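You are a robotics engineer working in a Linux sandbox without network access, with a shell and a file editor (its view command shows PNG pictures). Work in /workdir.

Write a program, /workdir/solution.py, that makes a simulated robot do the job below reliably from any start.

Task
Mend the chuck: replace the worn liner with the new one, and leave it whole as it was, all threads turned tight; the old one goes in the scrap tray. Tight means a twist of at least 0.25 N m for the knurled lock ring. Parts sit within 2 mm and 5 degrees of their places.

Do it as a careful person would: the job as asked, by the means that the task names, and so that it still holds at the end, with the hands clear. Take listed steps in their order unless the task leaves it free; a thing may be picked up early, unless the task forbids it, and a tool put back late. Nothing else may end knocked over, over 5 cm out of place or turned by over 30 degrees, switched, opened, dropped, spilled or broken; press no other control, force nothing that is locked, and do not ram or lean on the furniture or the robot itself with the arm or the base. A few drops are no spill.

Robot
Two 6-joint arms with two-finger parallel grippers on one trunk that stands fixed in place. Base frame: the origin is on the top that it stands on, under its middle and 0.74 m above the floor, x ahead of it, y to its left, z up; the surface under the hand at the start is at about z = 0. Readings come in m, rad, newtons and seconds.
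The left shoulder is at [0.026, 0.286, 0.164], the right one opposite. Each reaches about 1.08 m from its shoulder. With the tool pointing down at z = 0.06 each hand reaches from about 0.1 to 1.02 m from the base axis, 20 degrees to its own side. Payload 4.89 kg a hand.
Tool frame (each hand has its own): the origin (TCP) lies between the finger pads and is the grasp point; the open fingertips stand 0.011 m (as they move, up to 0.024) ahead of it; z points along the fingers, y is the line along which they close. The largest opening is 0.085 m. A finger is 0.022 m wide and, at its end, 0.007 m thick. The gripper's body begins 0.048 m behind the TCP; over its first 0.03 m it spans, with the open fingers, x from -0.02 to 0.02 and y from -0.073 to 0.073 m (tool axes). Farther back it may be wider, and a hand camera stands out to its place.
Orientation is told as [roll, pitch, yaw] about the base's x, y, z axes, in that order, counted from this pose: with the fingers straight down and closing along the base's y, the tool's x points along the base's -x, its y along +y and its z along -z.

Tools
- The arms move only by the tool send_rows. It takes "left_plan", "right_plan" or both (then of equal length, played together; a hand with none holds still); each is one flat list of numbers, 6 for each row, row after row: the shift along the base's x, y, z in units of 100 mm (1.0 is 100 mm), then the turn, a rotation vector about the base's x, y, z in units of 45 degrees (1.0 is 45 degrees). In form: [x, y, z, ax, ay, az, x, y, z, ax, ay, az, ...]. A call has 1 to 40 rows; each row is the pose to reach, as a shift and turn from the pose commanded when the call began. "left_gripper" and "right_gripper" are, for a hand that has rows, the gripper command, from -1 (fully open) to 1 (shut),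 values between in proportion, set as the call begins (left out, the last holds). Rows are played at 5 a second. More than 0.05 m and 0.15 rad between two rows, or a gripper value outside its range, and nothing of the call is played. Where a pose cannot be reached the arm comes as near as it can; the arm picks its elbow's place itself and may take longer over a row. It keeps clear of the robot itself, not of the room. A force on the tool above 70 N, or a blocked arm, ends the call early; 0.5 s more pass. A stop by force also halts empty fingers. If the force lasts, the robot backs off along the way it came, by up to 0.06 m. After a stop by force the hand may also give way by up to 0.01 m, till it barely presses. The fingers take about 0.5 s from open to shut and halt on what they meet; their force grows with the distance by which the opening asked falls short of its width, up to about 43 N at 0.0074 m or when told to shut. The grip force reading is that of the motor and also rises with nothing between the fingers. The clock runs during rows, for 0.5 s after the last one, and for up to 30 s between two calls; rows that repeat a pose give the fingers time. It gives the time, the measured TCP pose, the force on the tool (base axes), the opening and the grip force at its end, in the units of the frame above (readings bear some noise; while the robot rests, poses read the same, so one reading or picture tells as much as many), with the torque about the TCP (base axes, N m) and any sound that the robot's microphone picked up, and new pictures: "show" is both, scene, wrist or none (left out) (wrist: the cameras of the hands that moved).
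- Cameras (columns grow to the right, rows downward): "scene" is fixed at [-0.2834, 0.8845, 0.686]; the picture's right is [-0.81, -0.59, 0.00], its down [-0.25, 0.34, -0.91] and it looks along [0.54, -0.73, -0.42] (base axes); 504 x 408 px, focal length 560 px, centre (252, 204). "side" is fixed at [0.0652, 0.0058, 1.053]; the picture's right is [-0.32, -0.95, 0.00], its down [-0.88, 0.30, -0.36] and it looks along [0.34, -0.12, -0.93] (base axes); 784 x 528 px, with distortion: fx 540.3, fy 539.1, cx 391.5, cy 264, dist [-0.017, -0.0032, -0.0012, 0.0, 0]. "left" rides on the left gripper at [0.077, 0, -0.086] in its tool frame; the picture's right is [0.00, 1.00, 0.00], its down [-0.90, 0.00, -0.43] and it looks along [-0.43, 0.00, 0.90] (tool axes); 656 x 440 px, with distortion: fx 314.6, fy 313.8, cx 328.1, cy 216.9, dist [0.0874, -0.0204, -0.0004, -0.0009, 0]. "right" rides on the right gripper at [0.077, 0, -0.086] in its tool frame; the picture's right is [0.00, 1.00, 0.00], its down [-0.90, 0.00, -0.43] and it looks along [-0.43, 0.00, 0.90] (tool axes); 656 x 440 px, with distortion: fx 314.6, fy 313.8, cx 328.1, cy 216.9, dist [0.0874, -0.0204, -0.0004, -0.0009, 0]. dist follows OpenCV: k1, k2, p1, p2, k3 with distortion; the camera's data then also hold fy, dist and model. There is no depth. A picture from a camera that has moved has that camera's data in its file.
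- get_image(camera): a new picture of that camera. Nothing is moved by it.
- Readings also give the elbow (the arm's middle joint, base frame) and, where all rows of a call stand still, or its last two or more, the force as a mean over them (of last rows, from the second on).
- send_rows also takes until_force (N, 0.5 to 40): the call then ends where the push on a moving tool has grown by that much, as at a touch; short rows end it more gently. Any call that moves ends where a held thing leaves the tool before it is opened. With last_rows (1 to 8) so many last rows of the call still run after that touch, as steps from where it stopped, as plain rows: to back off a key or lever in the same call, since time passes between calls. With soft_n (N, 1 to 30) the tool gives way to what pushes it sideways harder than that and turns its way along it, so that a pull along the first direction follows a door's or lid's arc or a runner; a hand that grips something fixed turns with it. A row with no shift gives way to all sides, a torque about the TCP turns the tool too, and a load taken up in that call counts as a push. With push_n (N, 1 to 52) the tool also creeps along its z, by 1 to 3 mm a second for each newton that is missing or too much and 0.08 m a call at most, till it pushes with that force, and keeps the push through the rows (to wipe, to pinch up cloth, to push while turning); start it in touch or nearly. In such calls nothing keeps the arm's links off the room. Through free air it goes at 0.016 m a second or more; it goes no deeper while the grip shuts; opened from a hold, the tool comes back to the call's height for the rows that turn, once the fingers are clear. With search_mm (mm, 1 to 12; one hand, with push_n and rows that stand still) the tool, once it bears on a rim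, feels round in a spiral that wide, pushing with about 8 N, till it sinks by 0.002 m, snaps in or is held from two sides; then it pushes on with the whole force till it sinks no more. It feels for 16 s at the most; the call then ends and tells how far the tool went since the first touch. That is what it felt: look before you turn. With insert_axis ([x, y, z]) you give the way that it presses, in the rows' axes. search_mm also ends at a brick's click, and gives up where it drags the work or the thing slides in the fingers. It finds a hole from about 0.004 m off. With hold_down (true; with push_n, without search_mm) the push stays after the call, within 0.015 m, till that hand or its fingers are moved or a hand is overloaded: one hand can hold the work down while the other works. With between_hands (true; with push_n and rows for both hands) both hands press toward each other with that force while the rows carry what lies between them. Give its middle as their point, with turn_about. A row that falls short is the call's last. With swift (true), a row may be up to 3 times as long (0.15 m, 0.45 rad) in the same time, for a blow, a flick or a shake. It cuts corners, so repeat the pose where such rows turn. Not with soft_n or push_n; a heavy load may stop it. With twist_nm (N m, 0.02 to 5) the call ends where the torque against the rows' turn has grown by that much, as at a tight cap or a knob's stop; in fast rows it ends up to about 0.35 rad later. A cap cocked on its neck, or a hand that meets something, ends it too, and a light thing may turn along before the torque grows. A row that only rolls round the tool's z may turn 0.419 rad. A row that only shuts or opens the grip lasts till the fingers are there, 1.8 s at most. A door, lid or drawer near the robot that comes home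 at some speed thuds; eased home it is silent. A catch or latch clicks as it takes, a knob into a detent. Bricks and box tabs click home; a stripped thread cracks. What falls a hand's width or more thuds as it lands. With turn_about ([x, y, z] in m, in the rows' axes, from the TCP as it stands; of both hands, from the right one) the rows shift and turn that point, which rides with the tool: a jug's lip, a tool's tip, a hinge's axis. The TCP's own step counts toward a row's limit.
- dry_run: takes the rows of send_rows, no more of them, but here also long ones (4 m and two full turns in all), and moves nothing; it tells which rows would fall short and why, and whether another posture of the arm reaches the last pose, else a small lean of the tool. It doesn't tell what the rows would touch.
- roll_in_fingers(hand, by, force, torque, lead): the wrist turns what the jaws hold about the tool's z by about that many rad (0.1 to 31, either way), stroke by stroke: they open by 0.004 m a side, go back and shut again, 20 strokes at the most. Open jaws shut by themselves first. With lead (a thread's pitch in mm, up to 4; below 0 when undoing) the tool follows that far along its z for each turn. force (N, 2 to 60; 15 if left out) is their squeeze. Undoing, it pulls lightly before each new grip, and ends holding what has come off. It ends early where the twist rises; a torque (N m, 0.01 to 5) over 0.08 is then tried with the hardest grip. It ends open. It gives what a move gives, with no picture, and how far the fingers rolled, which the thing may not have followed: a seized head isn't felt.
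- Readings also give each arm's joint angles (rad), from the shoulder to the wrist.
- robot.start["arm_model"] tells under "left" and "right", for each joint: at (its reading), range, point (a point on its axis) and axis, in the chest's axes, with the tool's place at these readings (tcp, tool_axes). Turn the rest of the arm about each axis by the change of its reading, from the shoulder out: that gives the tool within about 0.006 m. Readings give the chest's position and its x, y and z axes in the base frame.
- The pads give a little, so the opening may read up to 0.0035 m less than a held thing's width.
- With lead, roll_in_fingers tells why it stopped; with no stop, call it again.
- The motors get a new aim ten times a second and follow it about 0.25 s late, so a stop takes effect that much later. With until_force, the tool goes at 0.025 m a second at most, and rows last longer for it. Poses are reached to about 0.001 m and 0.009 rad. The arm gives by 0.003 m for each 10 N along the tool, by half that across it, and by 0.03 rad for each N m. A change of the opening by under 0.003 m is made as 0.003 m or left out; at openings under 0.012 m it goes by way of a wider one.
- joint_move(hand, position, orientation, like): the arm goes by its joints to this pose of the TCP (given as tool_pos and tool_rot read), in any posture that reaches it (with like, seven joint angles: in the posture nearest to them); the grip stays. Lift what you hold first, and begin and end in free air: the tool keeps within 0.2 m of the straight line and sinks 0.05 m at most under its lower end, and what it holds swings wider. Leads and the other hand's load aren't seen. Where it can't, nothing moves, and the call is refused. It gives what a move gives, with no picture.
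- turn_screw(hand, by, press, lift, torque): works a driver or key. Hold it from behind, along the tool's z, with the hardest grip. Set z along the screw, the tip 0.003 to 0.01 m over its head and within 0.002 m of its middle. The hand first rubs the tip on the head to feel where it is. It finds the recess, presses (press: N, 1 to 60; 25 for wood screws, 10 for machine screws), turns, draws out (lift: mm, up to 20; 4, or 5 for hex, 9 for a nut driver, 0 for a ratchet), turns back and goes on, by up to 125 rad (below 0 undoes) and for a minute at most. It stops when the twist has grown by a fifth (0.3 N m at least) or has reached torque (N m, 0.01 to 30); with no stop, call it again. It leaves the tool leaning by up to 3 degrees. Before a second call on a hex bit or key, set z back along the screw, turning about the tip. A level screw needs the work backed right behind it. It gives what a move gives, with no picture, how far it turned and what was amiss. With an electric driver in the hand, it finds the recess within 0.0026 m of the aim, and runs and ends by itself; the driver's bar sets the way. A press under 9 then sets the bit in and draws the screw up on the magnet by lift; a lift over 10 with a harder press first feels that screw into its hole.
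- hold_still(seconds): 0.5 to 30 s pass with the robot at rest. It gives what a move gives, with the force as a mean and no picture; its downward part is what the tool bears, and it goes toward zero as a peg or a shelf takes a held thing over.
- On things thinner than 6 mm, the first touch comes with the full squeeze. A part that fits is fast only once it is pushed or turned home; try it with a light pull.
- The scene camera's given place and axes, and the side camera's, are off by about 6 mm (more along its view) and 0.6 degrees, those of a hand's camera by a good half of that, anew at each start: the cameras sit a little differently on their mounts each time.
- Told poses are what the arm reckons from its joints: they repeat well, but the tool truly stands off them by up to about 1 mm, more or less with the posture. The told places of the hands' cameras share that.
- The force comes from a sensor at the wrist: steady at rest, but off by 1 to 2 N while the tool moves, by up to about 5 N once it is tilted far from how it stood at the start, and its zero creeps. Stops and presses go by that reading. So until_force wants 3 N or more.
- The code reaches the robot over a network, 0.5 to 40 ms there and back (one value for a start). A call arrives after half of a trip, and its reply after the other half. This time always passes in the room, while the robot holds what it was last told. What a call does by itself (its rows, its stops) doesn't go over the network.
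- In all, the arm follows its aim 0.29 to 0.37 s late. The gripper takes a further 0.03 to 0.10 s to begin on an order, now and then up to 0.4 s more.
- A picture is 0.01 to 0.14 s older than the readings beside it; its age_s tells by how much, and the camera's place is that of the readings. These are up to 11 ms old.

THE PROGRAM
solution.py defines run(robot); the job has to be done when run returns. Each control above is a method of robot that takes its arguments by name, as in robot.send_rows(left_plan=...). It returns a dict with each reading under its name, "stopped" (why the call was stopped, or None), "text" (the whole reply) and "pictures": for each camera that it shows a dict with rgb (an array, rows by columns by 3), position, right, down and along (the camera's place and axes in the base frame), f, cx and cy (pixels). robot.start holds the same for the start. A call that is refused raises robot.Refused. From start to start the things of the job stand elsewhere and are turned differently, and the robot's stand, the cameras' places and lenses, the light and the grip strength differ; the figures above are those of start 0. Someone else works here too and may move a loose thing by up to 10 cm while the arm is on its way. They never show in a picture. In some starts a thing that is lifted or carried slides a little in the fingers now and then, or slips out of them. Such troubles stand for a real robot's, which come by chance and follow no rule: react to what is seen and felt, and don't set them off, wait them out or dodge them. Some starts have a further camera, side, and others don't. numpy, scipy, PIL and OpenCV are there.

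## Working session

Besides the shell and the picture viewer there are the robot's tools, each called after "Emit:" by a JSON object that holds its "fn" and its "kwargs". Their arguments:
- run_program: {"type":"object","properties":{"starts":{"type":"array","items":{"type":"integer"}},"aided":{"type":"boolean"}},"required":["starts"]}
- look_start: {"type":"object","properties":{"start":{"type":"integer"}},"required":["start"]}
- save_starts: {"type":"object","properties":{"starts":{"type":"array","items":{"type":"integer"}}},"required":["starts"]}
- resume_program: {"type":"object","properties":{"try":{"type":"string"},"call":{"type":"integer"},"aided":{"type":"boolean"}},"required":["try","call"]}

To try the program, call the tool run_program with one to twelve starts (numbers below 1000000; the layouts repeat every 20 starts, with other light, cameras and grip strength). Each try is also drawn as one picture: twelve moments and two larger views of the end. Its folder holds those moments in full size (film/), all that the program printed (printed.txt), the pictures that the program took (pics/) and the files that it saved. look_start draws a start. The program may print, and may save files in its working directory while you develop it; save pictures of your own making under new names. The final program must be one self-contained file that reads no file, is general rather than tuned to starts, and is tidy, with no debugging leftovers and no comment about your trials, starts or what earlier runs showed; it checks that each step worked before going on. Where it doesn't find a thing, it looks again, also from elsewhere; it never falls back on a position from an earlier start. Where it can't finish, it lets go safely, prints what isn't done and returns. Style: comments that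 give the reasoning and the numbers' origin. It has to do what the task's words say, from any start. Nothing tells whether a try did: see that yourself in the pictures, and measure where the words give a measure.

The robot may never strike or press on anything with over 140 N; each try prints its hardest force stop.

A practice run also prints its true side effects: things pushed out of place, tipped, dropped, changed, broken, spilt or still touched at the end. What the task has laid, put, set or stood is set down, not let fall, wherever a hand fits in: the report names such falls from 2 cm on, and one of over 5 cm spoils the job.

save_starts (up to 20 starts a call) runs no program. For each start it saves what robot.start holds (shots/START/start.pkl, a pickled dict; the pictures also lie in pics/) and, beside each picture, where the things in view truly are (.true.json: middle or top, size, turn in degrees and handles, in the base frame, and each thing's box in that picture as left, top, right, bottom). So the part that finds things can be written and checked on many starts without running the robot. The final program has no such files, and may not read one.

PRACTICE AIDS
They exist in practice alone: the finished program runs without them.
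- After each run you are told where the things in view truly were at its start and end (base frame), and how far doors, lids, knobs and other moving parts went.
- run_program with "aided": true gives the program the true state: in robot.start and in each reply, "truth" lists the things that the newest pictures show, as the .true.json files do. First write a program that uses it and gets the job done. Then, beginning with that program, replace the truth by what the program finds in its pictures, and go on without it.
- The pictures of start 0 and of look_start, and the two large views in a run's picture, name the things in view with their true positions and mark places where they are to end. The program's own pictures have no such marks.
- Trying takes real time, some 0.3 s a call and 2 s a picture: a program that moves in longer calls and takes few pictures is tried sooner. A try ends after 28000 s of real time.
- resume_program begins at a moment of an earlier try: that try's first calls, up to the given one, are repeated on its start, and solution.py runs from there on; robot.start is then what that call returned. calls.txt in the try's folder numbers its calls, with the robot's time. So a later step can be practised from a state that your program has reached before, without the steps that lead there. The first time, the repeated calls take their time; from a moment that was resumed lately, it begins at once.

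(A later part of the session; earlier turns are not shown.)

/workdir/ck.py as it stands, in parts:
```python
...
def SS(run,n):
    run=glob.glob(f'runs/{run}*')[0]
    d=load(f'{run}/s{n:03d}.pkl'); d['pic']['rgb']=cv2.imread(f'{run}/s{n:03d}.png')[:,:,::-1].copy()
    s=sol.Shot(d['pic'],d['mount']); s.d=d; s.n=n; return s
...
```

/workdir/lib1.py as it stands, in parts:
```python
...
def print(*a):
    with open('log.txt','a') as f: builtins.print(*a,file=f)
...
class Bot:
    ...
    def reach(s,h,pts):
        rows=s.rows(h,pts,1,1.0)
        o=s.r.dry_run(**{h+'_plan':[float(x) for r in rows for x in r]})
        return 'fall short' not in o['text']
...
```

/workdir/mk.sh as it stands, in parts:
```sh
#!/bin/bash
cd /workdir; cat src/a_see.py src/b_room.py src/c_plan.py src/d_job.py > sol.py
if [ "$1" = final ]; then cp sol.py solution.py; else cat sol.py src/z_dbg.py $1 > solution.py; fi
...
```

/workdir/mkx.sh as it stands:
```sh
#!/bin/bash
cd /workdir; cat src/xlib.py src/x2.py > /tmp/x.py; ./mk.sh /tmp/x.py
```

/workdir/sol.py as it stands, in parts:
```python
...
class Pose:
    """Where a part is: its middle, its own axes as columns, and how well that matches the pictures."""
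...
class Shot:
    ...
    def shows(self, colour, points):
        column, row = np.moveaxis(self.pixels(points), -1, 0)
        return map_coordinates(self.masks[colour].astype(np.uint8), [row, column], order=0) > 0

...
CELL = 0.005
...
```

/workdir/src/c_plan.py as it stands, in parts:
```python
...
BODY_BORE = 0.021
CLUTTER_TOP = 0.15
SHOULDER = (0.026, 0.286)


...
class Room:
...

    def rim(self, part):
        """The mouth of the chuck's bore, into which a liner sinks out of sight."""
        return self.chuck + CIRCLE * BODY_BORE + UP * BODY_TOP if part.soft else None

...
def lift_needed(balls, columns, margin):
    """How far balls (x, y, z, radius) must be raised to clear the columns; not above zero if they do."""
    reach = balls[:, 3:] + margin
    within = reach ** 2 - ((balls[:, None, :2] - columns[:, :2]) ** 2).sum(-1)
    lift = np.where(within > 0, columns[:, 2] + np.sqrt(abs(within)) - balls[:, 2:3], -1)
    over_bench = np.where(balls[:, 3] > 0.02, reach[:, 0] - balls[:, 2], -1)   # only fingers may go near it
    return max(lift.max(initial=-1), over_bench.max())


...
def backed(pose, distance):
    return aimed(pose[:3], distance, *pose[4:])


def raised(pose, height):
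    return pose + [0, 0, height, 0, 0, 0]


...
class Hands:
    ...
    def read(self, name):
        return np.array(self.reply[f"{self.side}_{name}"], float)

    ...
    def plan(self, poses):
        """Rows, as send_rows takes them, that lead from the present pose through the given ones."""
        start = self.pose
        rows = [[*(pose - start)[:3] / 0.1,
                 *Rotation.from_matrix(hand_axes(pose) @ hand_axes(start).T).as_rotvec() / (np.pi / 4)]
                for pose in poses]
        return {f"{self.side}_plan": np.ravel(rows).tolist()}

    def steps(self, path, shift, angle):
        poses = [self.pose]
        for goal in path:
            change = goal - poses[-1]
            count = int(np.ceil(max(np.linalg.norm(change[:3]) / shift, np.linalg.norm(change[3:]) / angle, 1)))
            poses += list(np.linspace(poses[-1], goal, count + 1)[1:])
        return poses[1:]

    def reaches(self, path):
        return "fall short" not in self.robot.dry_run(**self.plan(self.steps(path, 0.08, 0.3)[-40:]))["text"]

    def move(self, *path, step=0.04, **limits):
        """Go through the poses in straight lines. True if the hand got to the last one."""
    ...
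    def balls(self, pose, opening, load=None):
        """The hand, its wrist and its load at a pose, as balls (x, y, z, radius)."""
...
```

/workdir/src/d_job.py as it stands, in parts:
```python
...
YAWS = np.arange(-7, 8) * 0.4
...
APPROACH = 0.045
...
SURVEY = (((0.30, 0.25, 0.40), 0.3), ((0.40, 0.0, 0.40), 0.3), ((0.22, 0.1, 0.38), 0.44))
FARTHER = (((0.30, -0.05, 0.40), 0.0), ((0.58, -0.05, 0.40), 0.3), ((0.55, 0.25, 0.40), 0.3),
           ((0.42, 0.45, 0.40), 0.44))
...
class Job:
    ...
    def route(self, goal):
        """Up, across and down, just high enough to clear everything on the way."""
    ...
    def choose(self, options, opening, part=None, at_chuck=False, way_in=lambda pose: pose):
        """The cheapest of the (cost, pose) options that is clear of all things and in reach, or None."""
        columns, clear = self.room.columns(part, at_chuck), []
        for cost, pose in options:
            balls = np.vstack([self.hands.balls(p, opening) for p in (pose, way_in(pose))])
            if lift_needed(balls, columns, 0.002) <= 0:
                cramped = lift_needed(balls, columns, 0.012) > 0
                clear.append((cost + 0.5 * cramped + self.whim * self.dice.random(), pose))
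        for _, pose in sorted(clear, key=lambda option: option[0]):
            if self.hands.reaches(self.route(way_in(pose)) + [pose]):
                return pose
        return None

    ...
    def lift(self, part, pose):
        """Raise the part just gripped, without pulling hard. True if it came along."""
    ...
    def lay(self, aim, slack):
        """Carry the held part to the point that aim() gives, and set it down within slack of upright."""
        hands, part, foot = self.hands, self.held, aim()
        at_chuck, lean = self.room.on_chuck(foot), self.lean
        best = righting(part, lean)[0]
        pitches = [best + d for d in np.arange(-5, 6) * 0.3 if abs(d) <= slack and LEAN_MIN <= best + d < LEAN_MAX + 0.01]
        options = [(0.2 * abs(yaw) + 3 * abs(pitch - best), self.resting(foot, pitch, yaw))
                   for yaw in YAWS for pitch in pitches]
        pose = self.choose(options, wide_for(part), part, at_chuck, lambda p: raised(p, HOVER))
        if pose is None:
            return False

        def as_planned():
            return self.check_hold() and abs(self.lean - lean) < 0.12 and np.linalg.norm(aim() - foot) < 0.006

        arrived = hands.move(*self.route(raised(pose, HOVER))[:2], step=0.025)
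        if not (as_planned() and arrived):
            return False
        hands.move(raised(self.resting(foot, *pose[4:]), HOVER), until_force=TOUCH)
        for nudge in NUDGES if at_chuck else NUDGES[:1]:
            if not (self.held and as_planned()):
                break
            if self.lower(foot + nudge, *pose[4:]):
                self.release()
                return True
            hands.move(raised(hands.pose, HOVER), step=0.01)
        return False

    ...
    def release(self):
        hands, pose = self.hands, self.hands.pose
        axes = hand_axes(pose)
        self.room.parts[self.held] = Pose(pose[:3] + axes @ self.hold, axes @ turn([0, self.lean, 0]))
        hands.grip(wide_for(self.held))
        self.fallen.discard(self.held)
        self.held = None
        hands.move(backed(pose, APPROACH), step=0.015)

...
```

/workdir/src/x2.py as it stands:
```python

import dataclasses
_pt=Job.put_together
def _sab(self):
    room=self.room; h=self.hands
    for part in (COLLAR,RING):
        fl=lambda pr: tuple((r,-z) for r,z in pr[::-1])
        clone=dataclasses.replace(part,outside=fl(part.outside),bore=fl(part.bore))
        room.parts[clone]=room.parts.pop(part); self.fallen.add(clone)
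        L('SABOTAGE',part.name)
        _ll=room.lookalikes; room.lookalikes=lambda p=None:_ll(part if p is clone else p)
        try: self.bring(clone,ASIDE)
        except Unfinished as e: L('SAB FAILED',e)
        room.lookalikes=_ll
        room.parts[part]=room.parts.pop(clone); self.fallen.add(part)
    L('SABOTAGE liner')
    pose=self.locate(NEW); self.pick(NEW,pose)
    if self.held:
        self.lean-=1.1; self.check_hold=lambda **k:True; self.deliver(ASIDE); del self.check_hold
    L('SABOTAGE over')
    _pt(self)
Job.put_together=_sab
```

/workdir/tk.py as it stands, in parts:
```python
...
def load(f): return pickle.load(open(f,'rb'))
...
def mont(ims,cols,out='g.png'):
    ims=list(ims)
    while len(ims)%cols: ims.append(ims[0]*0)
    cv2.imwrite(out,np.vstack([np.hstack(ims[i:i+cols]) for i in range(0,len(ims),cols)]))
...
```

View /workdir/runs/065_start31/film.png

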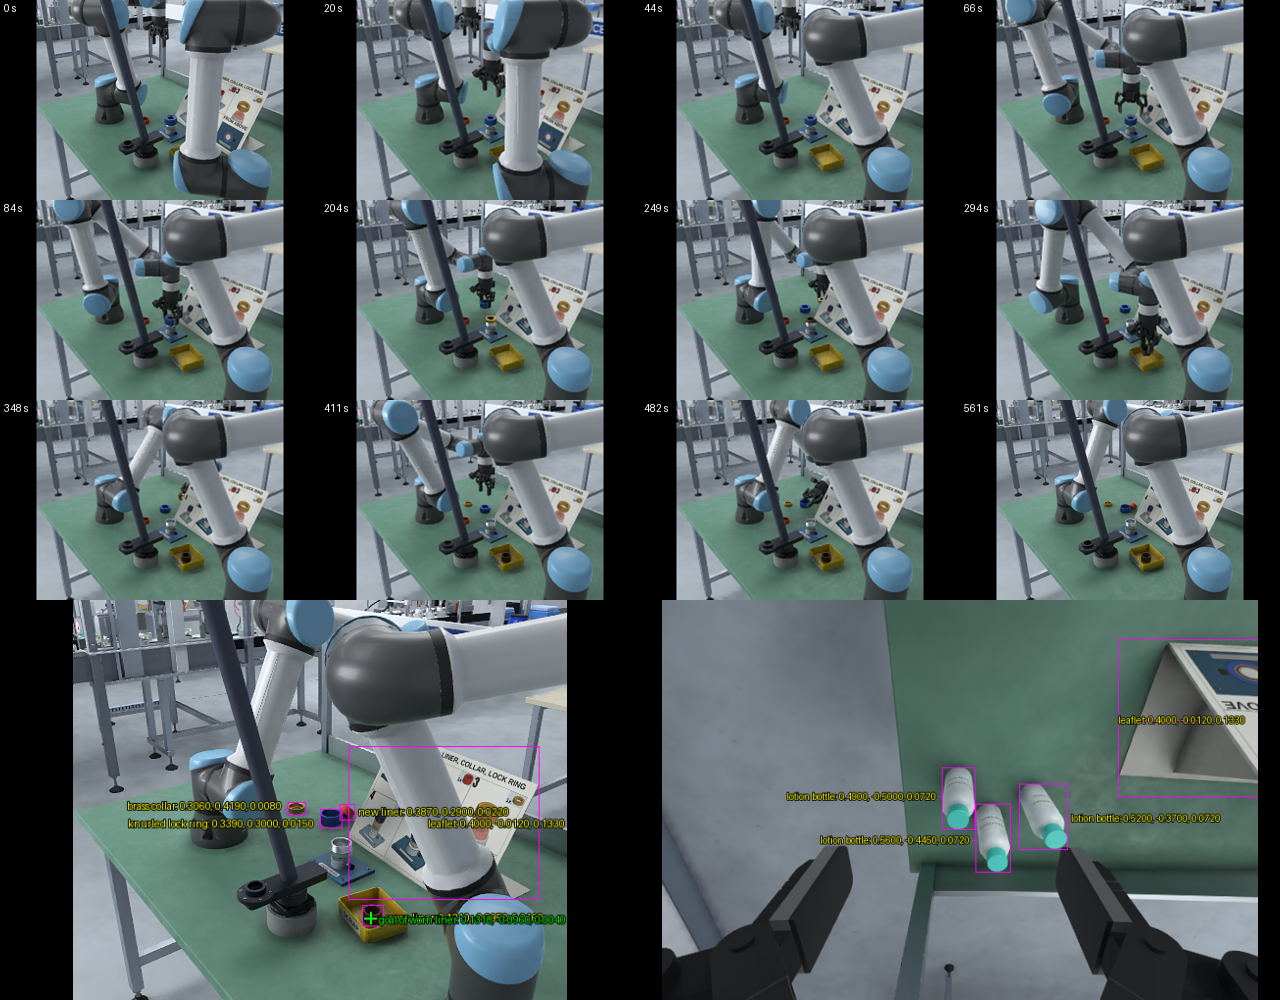

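```bash
cd /workdir && python - <<'E'
import cv2,numpy as np,glob,json
ims=[]
for s in (11,0,1,5,2,3):
    im=cv2.imread(f'shots/{s}/pics/000_scene.png'); im=cv2.resize(im,(630,510)); cv2.putText(im,str(s),(5,20),0,.7,(0,0,255),2); ims.append(im)
cv2.imwrite('g.png',np.vstack([np.hstack(ims[:3]),np.hstack(ims[3:])]))
for s in range(20):
    try: T=json.load(open(f'shots/{s}/pics/000_scene.true.json'))['things']
    except: continue
    T={t['name']:t for t in T}
    for f in glob.glob(f'shots/{s}/pics/000_*.true.json'):
        for t in json.load(open(f))['things']: T.setdefault(t['name'],t)
    import pickle; st=pickle.load(open(f'shots/{s}/start.pkl','rb'))
    print(s,T.get('knurled lock ring',{}).get('centre'),T.get('leaflet',{}).get('centre'),T.get('lotion bottle',{}).get('centre'),st['left_tool_pos'],st['right_tool_pos'])
E
```

```text
0 [0.36, -0.05, 0.075] [0.586, 0.064, 0.133] [0.64, -0.65, 0.072] [0.5846, 0.1475, 0.2707] [0.5898, -0.4128, 0.3485]
1 [0.36, 0.1, 0.075] [0.602, 0.156, 0.133] None [0.6014, 0.3981, 0.3417] [0.4737, -0.0291, 0.2908]
2 [0.31, -0.05, 0.075] [0.593, -0.104, 0.133] [0.59, -0.65, 0.072] [0.4672, 0.0849, 0.3749] [0.6051, -0.3385, 0.3097]
3 [0.36, 0.1, 0.075] [0.635, 0.134, 0.133] [0.71, -0.445, 0.072] [0.4994, 0.2563, 0.2936] [0.5504, -0.109, 0.311]
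4 [0.36, 0.1, 0.075] [0.616, 0.148, 0.133] [0.67, -0.37, 0.072] [0.5899, 0.4512, 0.3425] [0.4661, -0.0887, 0.3495]
5 [0.21, 0.0, 0.075] [0.451, 0.051, 0.133] [0.52, -0.47, 0.072] [0.6017, 0.2122, 0.305] [0.5209, -0.2092, 0.3604]
6 [0.36, 0.1, 0.075] [0.576, 0.032, 0.133] None [0.4944, 0.503, 0.3682] [0.4749, 0.003, 0.3315]
7 [0.26, 0.1, 0.075] [0.57, 0.065, 0.133] [0.57, -0.37, 0.072] [0.4262, 0.4875, 0.2942] [0.5582, -0.0585, 0.3248]
8 [0.31, 0.05, 0.075] [0.604, -0.043, 0.133] [0.62, -0.42, 0.072] [0.5689, 0.3685, 0.2995] [0.533, -0.1749, 0.3565]
9 [0.36, 0.1, 0.075] [0.558, 0.17, 0.133] [0.67, -0.37, 0.072] [0.5991, 0.426, 0.3252] [0.5467, -0.1251, 0.3416]
10 [0.31, 0.1, 0.075] [0.537, 0.029, 0.133] [0.59, -0.5, 0.072] [0.5224, 0.3312, 0.3516] [0.5451, -0.1322, 0.3031]
11 [0.21, 0.1, 0.075] [0.4, -0.012, 0.133] None [0.4072, 0.4731, 0.3207] [0.388, 0.0249, 0.3342]
13 [0.31, 0.1, 0.075] [0.624, 0.043, 0.133] None [0.4983, 0.5451, 0.3321] [0.4751, 0.0139, 0.271]
14 [0.36, 0.1, 0.075] [0.57, 0.023, 0.133] [0.67, -0.37, 0.072] [0.4765, 0.2966, 0.305] [0.5546, -0.0849, 0.336]
15 [0.36, 0.05, 0.075] [0.598, 0.119, 0.133] [0.67, -0.42, 0.072] [0.6527, 0.3664, 0.2825] [0.5478, -0.1225, 0.2753]
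16 [0.36, 0.1, 0.075] [0.68, 0.015, 0.133] [0.71, -0.445, 0.072] [0.6204, 0.3466, 0.3376] [0.5328, -0.1765, 0.3738]
17 [0.26, 0.05, 0.075] [0.493, 0.068, 0.133] [0.54, -0.55, 0.072] [0.5159, 0.2206, 0.368] [0.5247, -0.1986, 0.3374]
18 [0.31, 0.05, 0.075] [0.587, 0.054, 0.133] [0.66, -0.495, 0.072] [0.5992, 0.2597, 0.3624] [0.5094, -0.2349, 0.3746]
19 [0.21, 0.0, 0.075] [0.405, -0.026, 0.133] [0.49, -0.6, 0.072] [0.5351, 0.1683, 0.3047] [0.4994, -0.2543, 0.3354]
```

View /workdir/g.png

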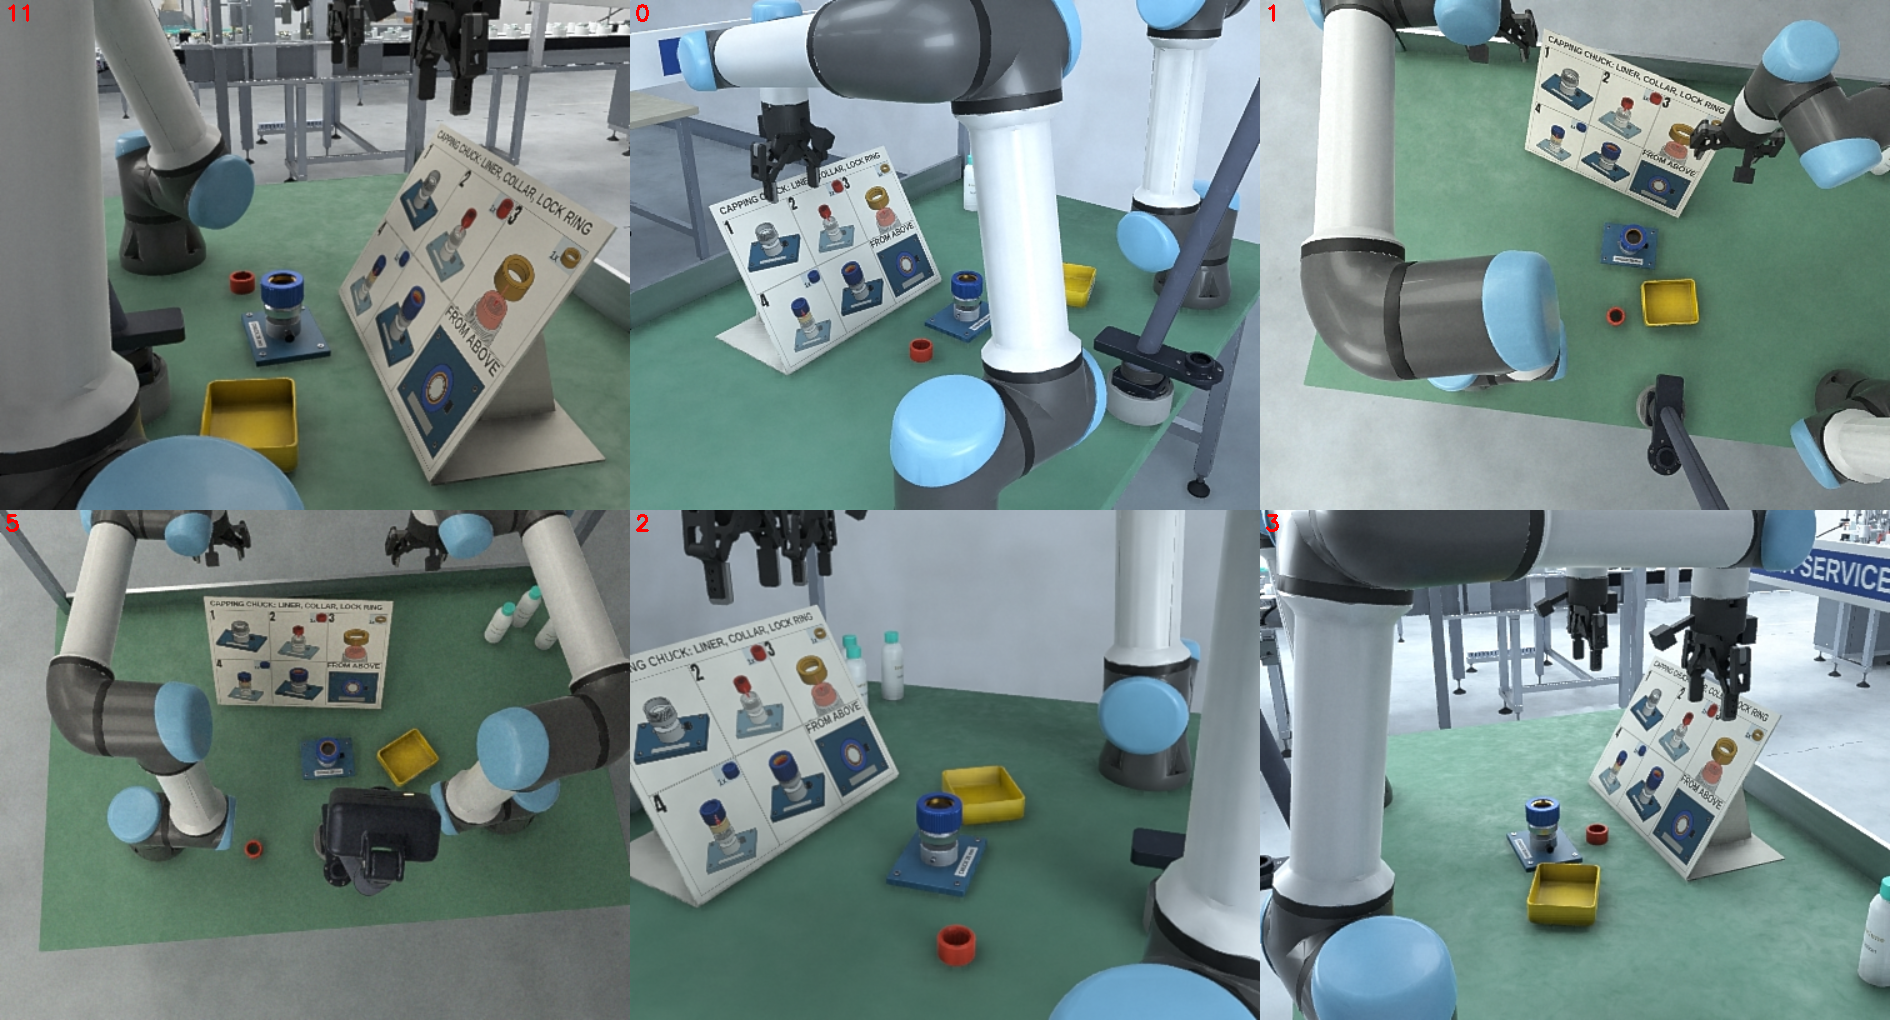

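```bash
cd /workdir && export OMP_NUM_THREADS=1 && cat > fe.py <<'E'
from ck import *
ims=[]
for r in ['062_start20','062_start23','062_start25','062_start27','062_start39','062_start51','062_start22','062_start33','062_start36']:
    shots=[SS(r,n) for n in (1,2,3,8,9,10)]
    G=np.stack(np.meshgrid(np.arange(-0.1, 0.9, CELL), np.arange(-0.55, 0.55, CELL), [0.0]), -1)[:, :, 0]
    cnt=np.sum([s.shows('mat',G) for s in shots],0)
    c=T(shots[0].d,'ring') or T(shots[1].d,'ring'); c=c['centre']
    per=[]
    for s in shots:
        m=s.shows('mat',G); k=np.nonzero(m.sum(0)>20)[0]; per.append(round(G[0,k.max(),0],3))
    print(r,c,per,'rel %.3f'%(max(per)-c[0]))
    im=cv2.resize(np.uint8(np.minimum(cnt,3)*80),None,fx=2,fy=2,interpolation=0); im=cv2.cvtColor(im,cv2.COLOR_GRAY2BGR)
    x=int((c[0]+.4+.1)/CELL*2); cv2.line(im,(x,0),(x,440),(0,0,255),1); ims.append(im)
mont(ims,5)
E
python fe.py; python - <<'E'
import json,numpy as np,cv2
ims=[]
for s in range(20):
    try: j=json.load(open(f'/workdir/shots/{s}/pics/000_scene.json'))
    except: continue
    im=cv2.imread(f'/workdir/shots/{s}/pics/000_scene.png'); cv2.putText(im,str(s),(5,20),0,.7,(0,0,255),2); ims.append(cv2.resize(im,(378,306)))
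ims.append(ims[0]*0)
cv2.imwrite('/workdir/g2.png',np.vstack([np.hstack(ims[i:i+5]) for i in range(0,20,5)]))
E
```

```text
062_start20 [0.36, -0.05, 0.075] [np.float64(0.72), np.float64(0.675), np.float64(0.51), np.float64(0.72), np.float64(0.72), np.float64(0.495)] rel 0.360
062_start23 [0.36, 0.1, 0.075] [np.float64(0.715), np.float64(0.81), np.float64(0.53), np.float64(0.72), np.float64(0.815), np.float64(0.525)] rel 0.455
062_start25 [0.21, 0.0, 0.075] [np.float64(0.715), np.float64(0.725), np.float64(0.525), np.float64(0.715), np.float64(0.72), np.float64(0.445)] rel 0.515
062_start27 [0.26, 0.1, 0.075] [np.float64(0.72), np.float64(0.75), np.float64(0.525), np.float64(0.715), np.float64(0.71), np.float64(0.475)] rel 0.490
062_start39 [0.21, 0.0, 0.075] [np.float64(0.715), np.float64(0.72), np.float64(0.42), np.float64(0.715), np.float64(0.725), np.float64(0.52)] rel 0.515
062_start51 [0.21, 0.1, 0.075] [np.float64(0.7), np.float64(0.72), np.float64(0.405), np.float64(0.72), np.float64(0.73), np.float64(0.52)] rel 0.520
062_start22 [0.31, -0.05, 0.075] [np.float64(0.715), np.float64(0.81), np.float64(0.525), np.float64(0.72), np.float64(0.815), np.float64(0.52)] rel 0.505
062_start33 [0.31, 0.1, 0.075] [np.float64(0.69), np.float64(0.66), np.float64(0.525), np.float64(0.715), np.float64(0.68), np.float64(0.525)] rel 0.405
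062_start36 [0.36, 0.1, 0.075] [np.float64(0.725), np.float64(0.695), np.float64(0.525), np.float64(0.72), np.float64(0.71), np.float64(0.53)] rel 0.365
```

View /workdir/g.png

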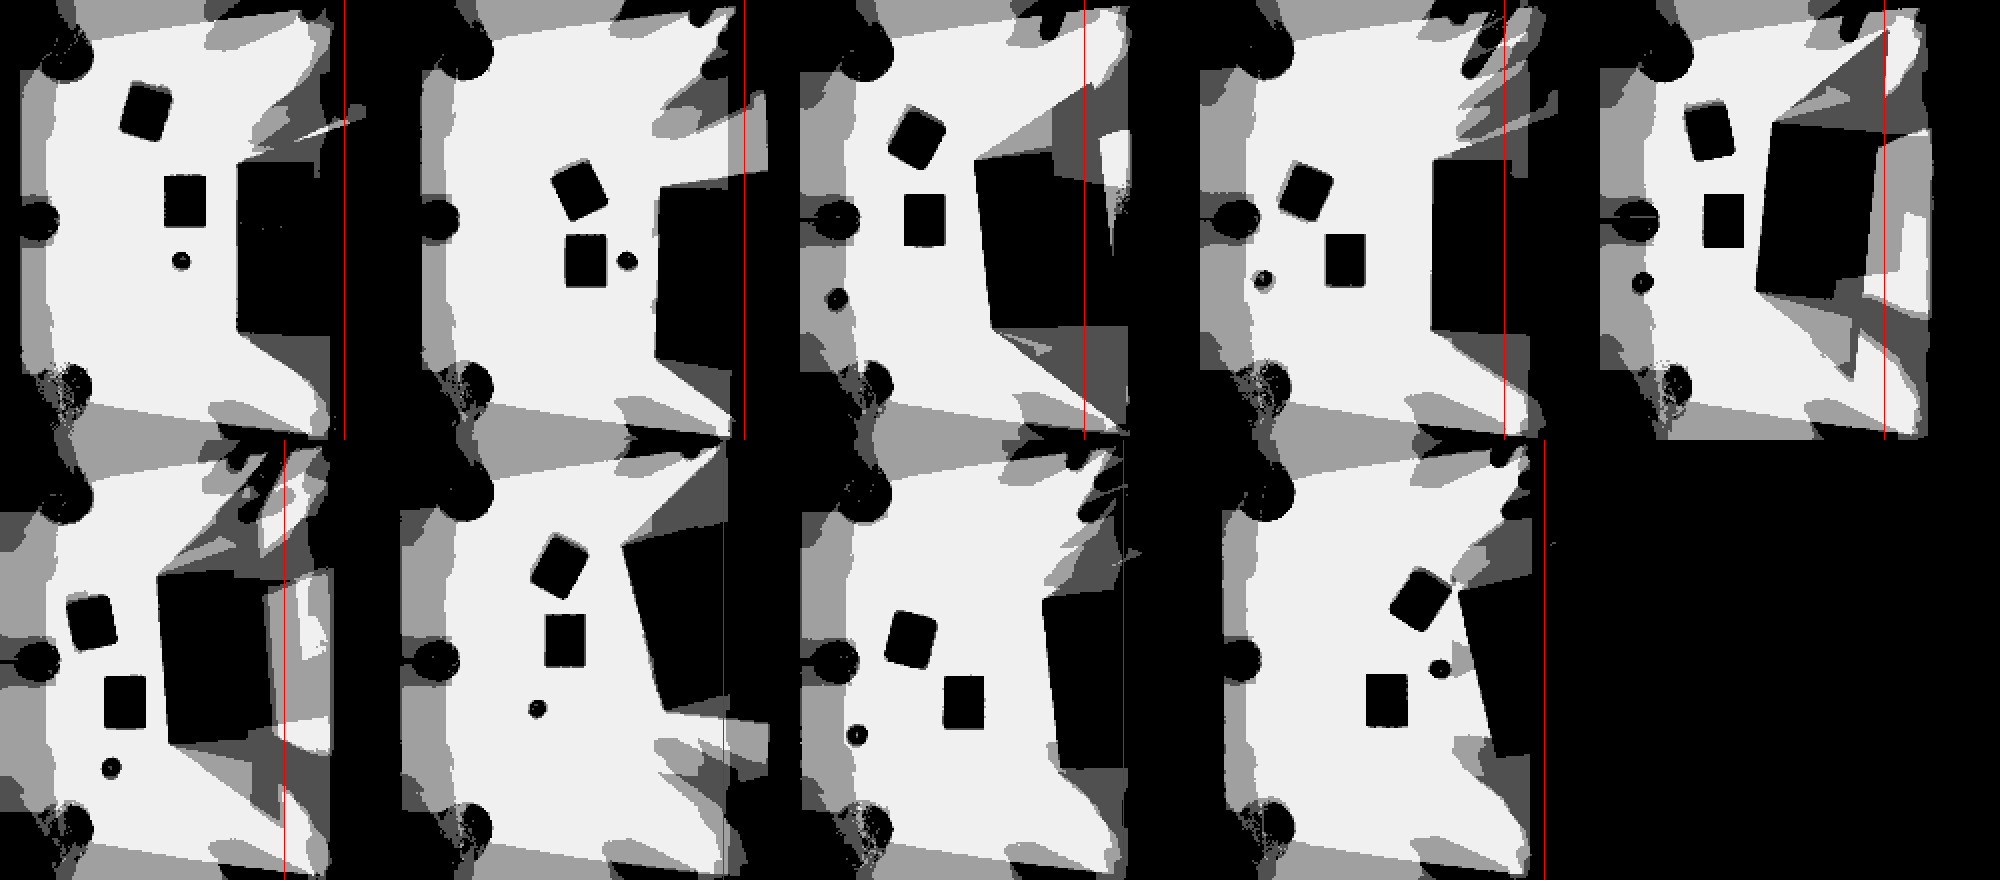

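View /workdir/g2.png

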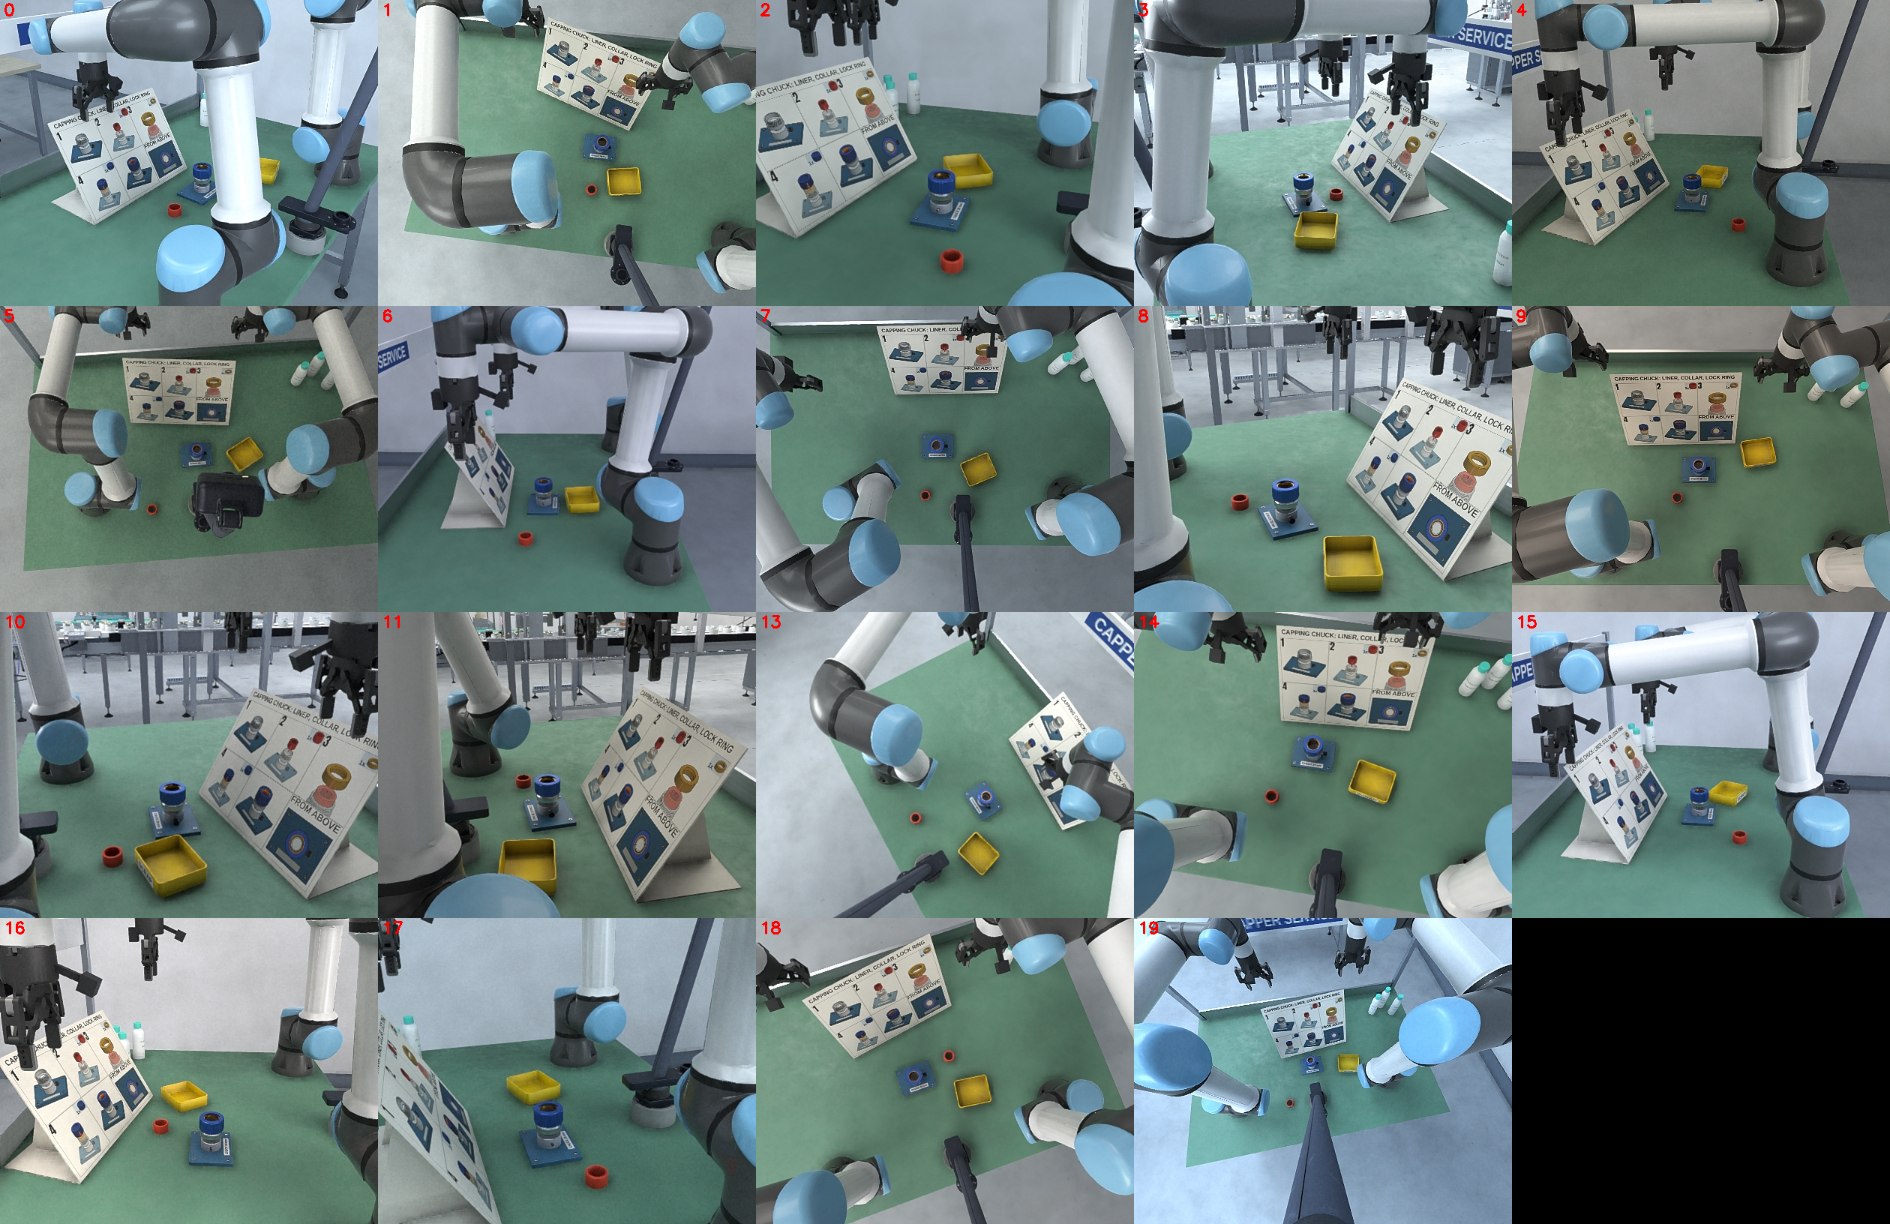

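```bash
cd /workdir && python - <<'E'
p='src/d_job.py'; s=open(p).read()
def rep(a,b):
    global s
    assert s.count(a)==1,(a,s.count(a)); s=s.replace(a,b)
rep("((0.58, -0.05, 0.40), 0.3), ((0.55, 0.25, 0.40), 0.3)","((0.50, -0.05, 0.40), 0.3), ((0.50, 0.25, 0.40), 0.3)")
rep('''            if self.hands.reaches(self.route(way_in(pose)) + [pose]):
                return pose
''','''            path = self.hands.steps(self.route(way_in(pose)) + [pose], 0.08, 0.3)
            if all(self.room.over_bench(self.hands.balls(p, opening)) for p in path) and self.hands.reaches(path):
                return pose
''')
rep('''                   for yaw in YAWS for pitch in pitches]
''','''                   for yaw in YAWS for pitch in pitches if pitch < 0.5 or abs(yaw) < 1.7]
''')
rep("hands.move(backed(pose, APPROACH), step=0.015)","hands.move(raised(pose, APPROACH), step=0.015)")
open(p,'w').write(s)
p='src/c_plan.py'; s=open(p).read()
rep('''    def reaches(self, path):
        return "fall short" not in self.robot.dry_run(**self.plan(self.steps(path, 0.08, 0.3)[-40:]))["text"]
''','''    def reaches(self, poses):
        return "fall short" not in self.robot.dry_run(**self.plan(poses[-40:]))["text"]
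''')
rep('''    def rim(self, part):''','''    def over_bench(self, balls):
        """Whether balls (x, y, z, radius) keep in front of the bench's far edge, with its rail and its sign."""
        return (balls[:, 0] + balls[:, 3]).max() < self.chuck[0] + BENCH_DEPTH

    def rim(self, part):''')
rep("CLUTTER_TOP = 0.15\n","CLUTTER_TOP = 0.15\nBENCH_DEPTH = 0.44\n")
rep("""    over_bench = np.where(balls[:, 3] > 0.02, reach[:, 0] - balls[:, 2], -1)   # only fingers may go near it
    return max(lift.max(initial=-1), over_bench.max())""","""    off_mat = np.where(balls[:, 3] > 0.02, reach[:, 0] - balls[:, 2], -1)   # only fingers may go near it
    return max(lift.max(initial=-1), off_mat.max())""")
open(p,'w').write(s)
p='src/x2.py'; s=open(p).read()
rep("room.parts[part]=room.parts.pop(clone)","room.parts[part]=room.parts.pop(clone,Pose(np.array([.3,.2,.01]),np.eye(3)))")
open(p,'w').write(s)
E
./mk.sh src/x2.py
```

```text
(no output)
```

Emit:
{"fn": "run_program", "kwargs": {"starts": [21,24,26,28,29,31,25,39], "aided": true}}

```text
start 21: the program ran to its end; ended at 1091 s after 649 calls; force stops 0; side effects: none; picture: runs/066_start21/film.png
truly, at the start (base frame, m): new liner middle [0.188, 0.116, 0.012], turned -166.0 degrees; brass collar middle [0.36, 0.1, 0.079], turned -90.0 degrees; knurled lock ring middle [0.36, 0.1, 0.075], turned -90.0 degrees; worn liner middle [0.36, 0.1, 0.07], turned -90.0 degrees; scrap tray top [0.233, -0.003, 0.004], turned -80.0 degrees; leaflet middle [0.602, 0.156, 0.133], turned -109.0 degrees; lotion bottle middle [0.67, -0.37, 0.072], turned -110.0 degrees
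truly, at the end (base frame, m): new liner middle [0.36, 0.1, 0.07], turned -79.0 degrees; brass collar middle [0.36, 0.1, 0.078], turned -102.0 degrees; knurled lock ring middle [0.36, 0.1, 0.075], turned 83.0 degrees; worn liner middle [0.232, -0.003, 0.016], turned -90.0 degrees; scrap tray top [0.233, -0.003, 0.004], turned -80.0 degrees; lotion bottle middle [0.64, -0.5, 0.072], turned -82.0 degrees; lotion bottle middle [0.67, -0.37, 0.072], turned -110.0 degrees
Done: the new liner is in, the lock ring is tight and the worn liner lies in the scrap tray.
calls 649 shots 161 real 1439

start 24: the program ran to its end; ended at 1024 s after 607 calls; force stops 0; side effects: none; picture: runs/066_start24/film.png
truly, at the start (base frame, m): new liner middle [0.207, 0.248, 0.012], turned -124.0 degrees; brass collar middle [0.36, 0.1, 0.079], turned -90.0 degrees; knurled lock ring middle [0.36, 0.1, 0.075], turned -90.0 degrees; worn liner middle [0.36, 0.1, 0.07], turned -90.0 degrees; scrap tray top [0.314, -0.072, 0.004], turned -101.0 degrees; leaflet middle [0.616, 0.148, 0.133], turned -108.0 degrees; lotion bottle middle [0.67, -0.37, 0.072], turned -110.0 degrees; scrap tray middle [0.314, -0.072, 0.018], turned -101.0 degrees; lotion bottle middle [0.71, -0.445, 0.072], turned -96.0 degrees
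truly, at the end (base frame, m): new liner middle [0.36, 0.1, 0.07], turned 145.0 degrees; brass collar middle [0.36, 0.099, 0.078], turned 11.0 degrees; knurled lock ring middle [0.36, 0.1, 0.075], turned 53.0 degrees; worn liner middle [0.313, -0.069, 0.016], turned -89.0 degrees; scrap tray top [0.314, -0.072, 0.004], turned -101.0 degrees; lotion bottle middle [0.64, -0.5, 0.072], turned -82.0 degrees; lotion bottle middle [0.67, -0.37, 0.072], turned -110.0 degrees
Done: the new liner is in, the lock ring is tight and the worn liner lies in the scrap tray.
calls 607 shots 154 real 1344

start 26: the program ran to its end; ended at 1046 s after 652 calls; force stops 1, the hardest at 70 N; side effects: none; picture: runs/066_start26/film.png
truly, at the start (base frame, m): new liner middle [0.399, 0.313, 0.012], turned -147.0 degrees; brass collar middle [0.36, 0.1, 0.079], turned -90.0 degrees; knurled lock ring middle [0.36, 0.1, 0.075], turned -90.0 degrees; worn liner middle [0.36, 0.1, 0.07], turned -90.0 degrees; scrap tray top [0.235, 0.092, 0.004], turned -83.0 degrees; leaflet middle [0.576, 0.032, 0.133], turned -87.0 degrees; scrap tray middle [0.235, 0.092, 0.018], turned -83.0 degrees
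truly, at the end (base frame, m): new liner middle [0.36, 0.1, 0.069], turned 145.0 degrees; brass collar middle [0.36, 0.099, 0.078], turned -102.0 degrees; knurled lock ring middle [0.36, 0.1, 0.074], turned 91.0 degrees; worn liner middle [0.234, 0.092, 0.016], turned -90.0 degrees; scrap tray top [0.235, 0.092, 0.004], turned -83.0 degrees; lotion bottle middle [0.64, -0.5, 0.072], turned -82.0 degrees; lotion bottle middle [0.67, -0.37, 0.072], turned -110.0 degrees
Done: the new liner is in, the lock ring is tight and the worn liner lies in the scrap tray.
calls 652 shots 166 real 1445

start 28: the program ran to its end; ended at 1099 s after 687 calls; force stops 0; side effects: none; picture: runs/066_start28/film.png
truly, at the start (base frame, m): new liner middle [0.228, 0.148, 0.012], turned 76.0 degrees; brass collar middle [0.31, 0.05, 0.079], turned -90.0 degrees; knurled lock ring middle [0.31, 0.05, 0.075], turned -90.0 degrees; worn liner middle [0.31, 0.05, 0.07], turned -90.0 degrees; scrap tray top [0.368, -0.158, 0.004], turned -111.0 degrees; leaflet middle [0.604, -0.043, 0.133], turned -91.0 degrees; scrap tray middle [0.368, -0.158, 0.018], turned -111.0 degrees; lotion bottle middle [0.62, -0.42, 0.072], turned -110.0 degrees
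truly, at the end (base frame, m): new liner middle [0.31, 0.05, 0.07], turned 11.0 degrees; brass collar middle [0.31, 0.05, 0.078], turned -102.0 degrees; knurled lock ring middle [0.31, 0.05, 0.074], turned 122.0 degrees; worn liner middle [0.367, -0.157, 0.016], turned -89.0 degrees; scrap tray top [0.368, -0.158, 0.004], turned -111.0 degrees; lotion bottle middle [0.59, -0.55, 0.072], turned -82.0 degrees; lotion bottle middle [0.62, -0.42, 0.072], turned -110.0 degrees; lotion bottle middle [0.66, -0.495, 0.072], turned -96.0 degrees
Done: the new liner is in, the lock ring is tight and the worn liner lies in the scrap tray.
calls 687 shots 175 real 1468

start 29: the program ran to its end; ended at 508 s after 208 calls; force stops 0; side effects: none; picture: runs/066_start29/film.png
truly, at the start (base frame, m): new liner middle [0.251, 0.178, 0.012], turned -165.0 degrees; brass collar middle [0.36, 0.1, 0.079], turned -90.0 degrees; knurled lock ring middle [0.36, 0.1, 0.075], turned -90.0 degrees; worn liner middle [0.36, 0.1, 0.07], turned -90.0 degrees; scrap tray top [0.423, -0.126, 0.004], turned -81.0 degrees; lotion bottle middle [0.67, -0.37, 0.072], turned -110.0 degrees; scrap tray middle [0.423, -0.126, 0.018], turned -81.0 degrees; lotion bottle middle [0.71, -0.445, 0.072], turned -96.0 degrees; lotion bottle middle [0.64, -0.5, 0.072], turned -82.0 degrees; leaflet middle [0.558, 0.17, 0.133], turned -89.0 degrees
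truly, at the end (base frame, m): new liner middle [0.251, 0.178, 0.012], turned -165.0 degrees; brass collar middle [0.36, 0.1, 0.079], turned -90.0 degrees; knurled lock ring middle [0.343, -0.134, 0.028], turned 132.0 degrees; worn liner middle [0.36, 0.1, 0.07], turned -90.0 degrees; scrap tray top [0.424, -0.126, 0.004], turned -81.0 degrees; lotion bottle middle [0.64, -0.5, 0.072], turned -82.0 degrees; lotion bottle middle [0.67, -0.37, 0.072], turned -110.0 degrees
Stopped: I cannot get the lock ring to lie aside. Not done: take it apart; scrap the worn liner; put it together with the new liner; tighten the lock ring; see that the worn liner is still in the scrap tray.
calls 208 shots 45 real 516

start 31: the program ran to its end; ended at 1044 s after 639 calls; force stops 0; side effects: none; picture: runs/066_start31/film.png
truly, at the start (base frame, m): new liner middle [0.177, 0.261, 0.012], turned -139.0 degrees; brass collar middle [0.21, 0.1, 0.079], turned -90.0 degrees; knurled lock ring middle [0.21, 0.1, 0.075], turned -90.0 degrees; worn liner middle [0.21, 0.1, 0.07], turned -90.0 degrees; scrap tray top [0.131, -0.096, 0.004], turned -101.0 degrees; leaflet middle [0.4, -0.012, 0.133], turned -94.0 degrees; scrap tray middle [0.131, -0.096, 0.018], turned -101.0 degrees
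truly, at the end (base frame, m): new liner middle [0.21, 0.1, 0.07], turned -79.0 degrees; brass collar middle [0.21, 0.1, 0.078], turned -102.0 degrees; knurled lock ring middle [0.21, 0.1, 0.074], turned 70.0 degrees; worn liner middle [0.131, -0.095, 0.016], turned -90.0 degrees; scrap tray top [0.131, -0.096, 0.004], turned -101.0 degrees; lotion bottle middle [0.49, -0.5, 0.072], turned -82.0 degrees; lotion bottle middle [0.56, -0.445, 0.072], turned -96.0 degrees; lotion bottle middle [0.52, -0.37, 0.072], turned -110.0 degrees
Done: the new liner is in, the lock ring is tight and the worn liner lies in the scrap tray.
calls 639 shots 156 real 1437

start 25: the program ran to its end; ended at 1054 s after 687 calls; force stops 0; side effects: none; picture: runs/066_start25/film.png
truly, at the start (base frame, m): new liner middle [-0.004, 0.194, 0.012], turned 65.0 degrees; brass collar middle [0.21, 0.0, 0.079], turned -90.0 degrees; knurled lock ring middle [0.21, 0.0, 0.075], turned -90.0 degrees; worn liner middle [0.21, 0.0, 0.07], turned -90.0 degrees; scrap tray top [0.193, -0.197, 0.004], turned -61.0 degrees; leaflet middle [0.451, 0.051, 0.133], turned -96.0 degrees; lotion bottle middle [0.52, -0.47, 0.072], turned -110.0 degrees; lotion bottle middle [0.56, -0.545, 0.072], turned -96.0 degrees; scrap tray middle [0.193, -0.197, 0.018], turned -61.0 degrees
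truly, at the end (base frame, m): new liner middle [0.21, 0.0, 0.07], turned -102.0 degrees; brass collar middle [0.21, -0.001, 0.078], turned -59.0 degrees; knurled lock ring middle [0.21, 0.0, 0.075], turned 108.0 degrees; worn liner middle [0.192, -0.197, 0.016], turned -90.0 degrees; scrap tray top [0.193, -0.197, 0.004], turned -61.0 degrees; lotion bottle middle [0.52, -0.47, 0.072], turned -110.0 degrees; lotion bottle middle [0.49, -0.6, 0.072], turned -82.0 degrees; lotion bottle middle [0.56, -0.545, 0.072], turned -96.0 degrees
Done: the new liner is in, the lock ring is tight and the worn liner lies in the scrap tray.
calls 687 shots 159 real 1437

start 39: the program ran to its end; ended at 1173 s after 864 calls; force stops 0; side effects: none; picture: runs/066_start39/film.png
truly, at the start (base frame, m): new liner middle [0.011, 0.151, 0.012], turned -178.0 degrees; brass collar middle [0.21, 0.0, 0.079], turned -90.0 degrees; knurled lock ring middle [0.21, 0.0, 0.075], turned -90.0 degrees; worn liner middle [0.21, 0.0, 0.07], turned -90.0 degrees; scrap tray top [0.177, -0.216, 0.004], turned -101.0 degrees; lotion bottle middle [0.52, -0.47, 0.072], turned -110.0 degrees; lotion bottle middle [0.56, -0.545, 0.072], turned -96.0 degrees; lotion bottle middle [0.49, -0.6, 0.072], turned -82.0 degrees; leaflet middle [0.405, -0.026, 0.133], turned -84.0 degrees; scrap tray middle [0.177, -0.216, 0.018], turned -101.0 degrees
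truly, at the end (base frame, m): new liner middle [0.21, 0.0, 0.069], turned -11.0 degrees; brass collar middle [0.21, -0.001, 0.078], turned -17.0 degrees; knurled lock ring middle [0.21, 0.0, 0.074], turned 94.0 degrees; worn liner middle [0.175, -0.216, 0.016], turned -90.0 degrees; scrap tray top [0.177, -0.216, 0.004], turned -101.0 degrees; lotion bottle middle [0.52, -0.47, 0.072], turned -110.0 degrees; lotion bottle middle [0.49, -0.6, 0.072], turned -82.0 degrees; lotion bottle middle [0.56, -0.545, 0.072], turned -96.0 degrees
Done: the new liner is in, the lock ring is tight and the worn liner lies in the scrap tray.
calls 864 shots 175 real 1564
```

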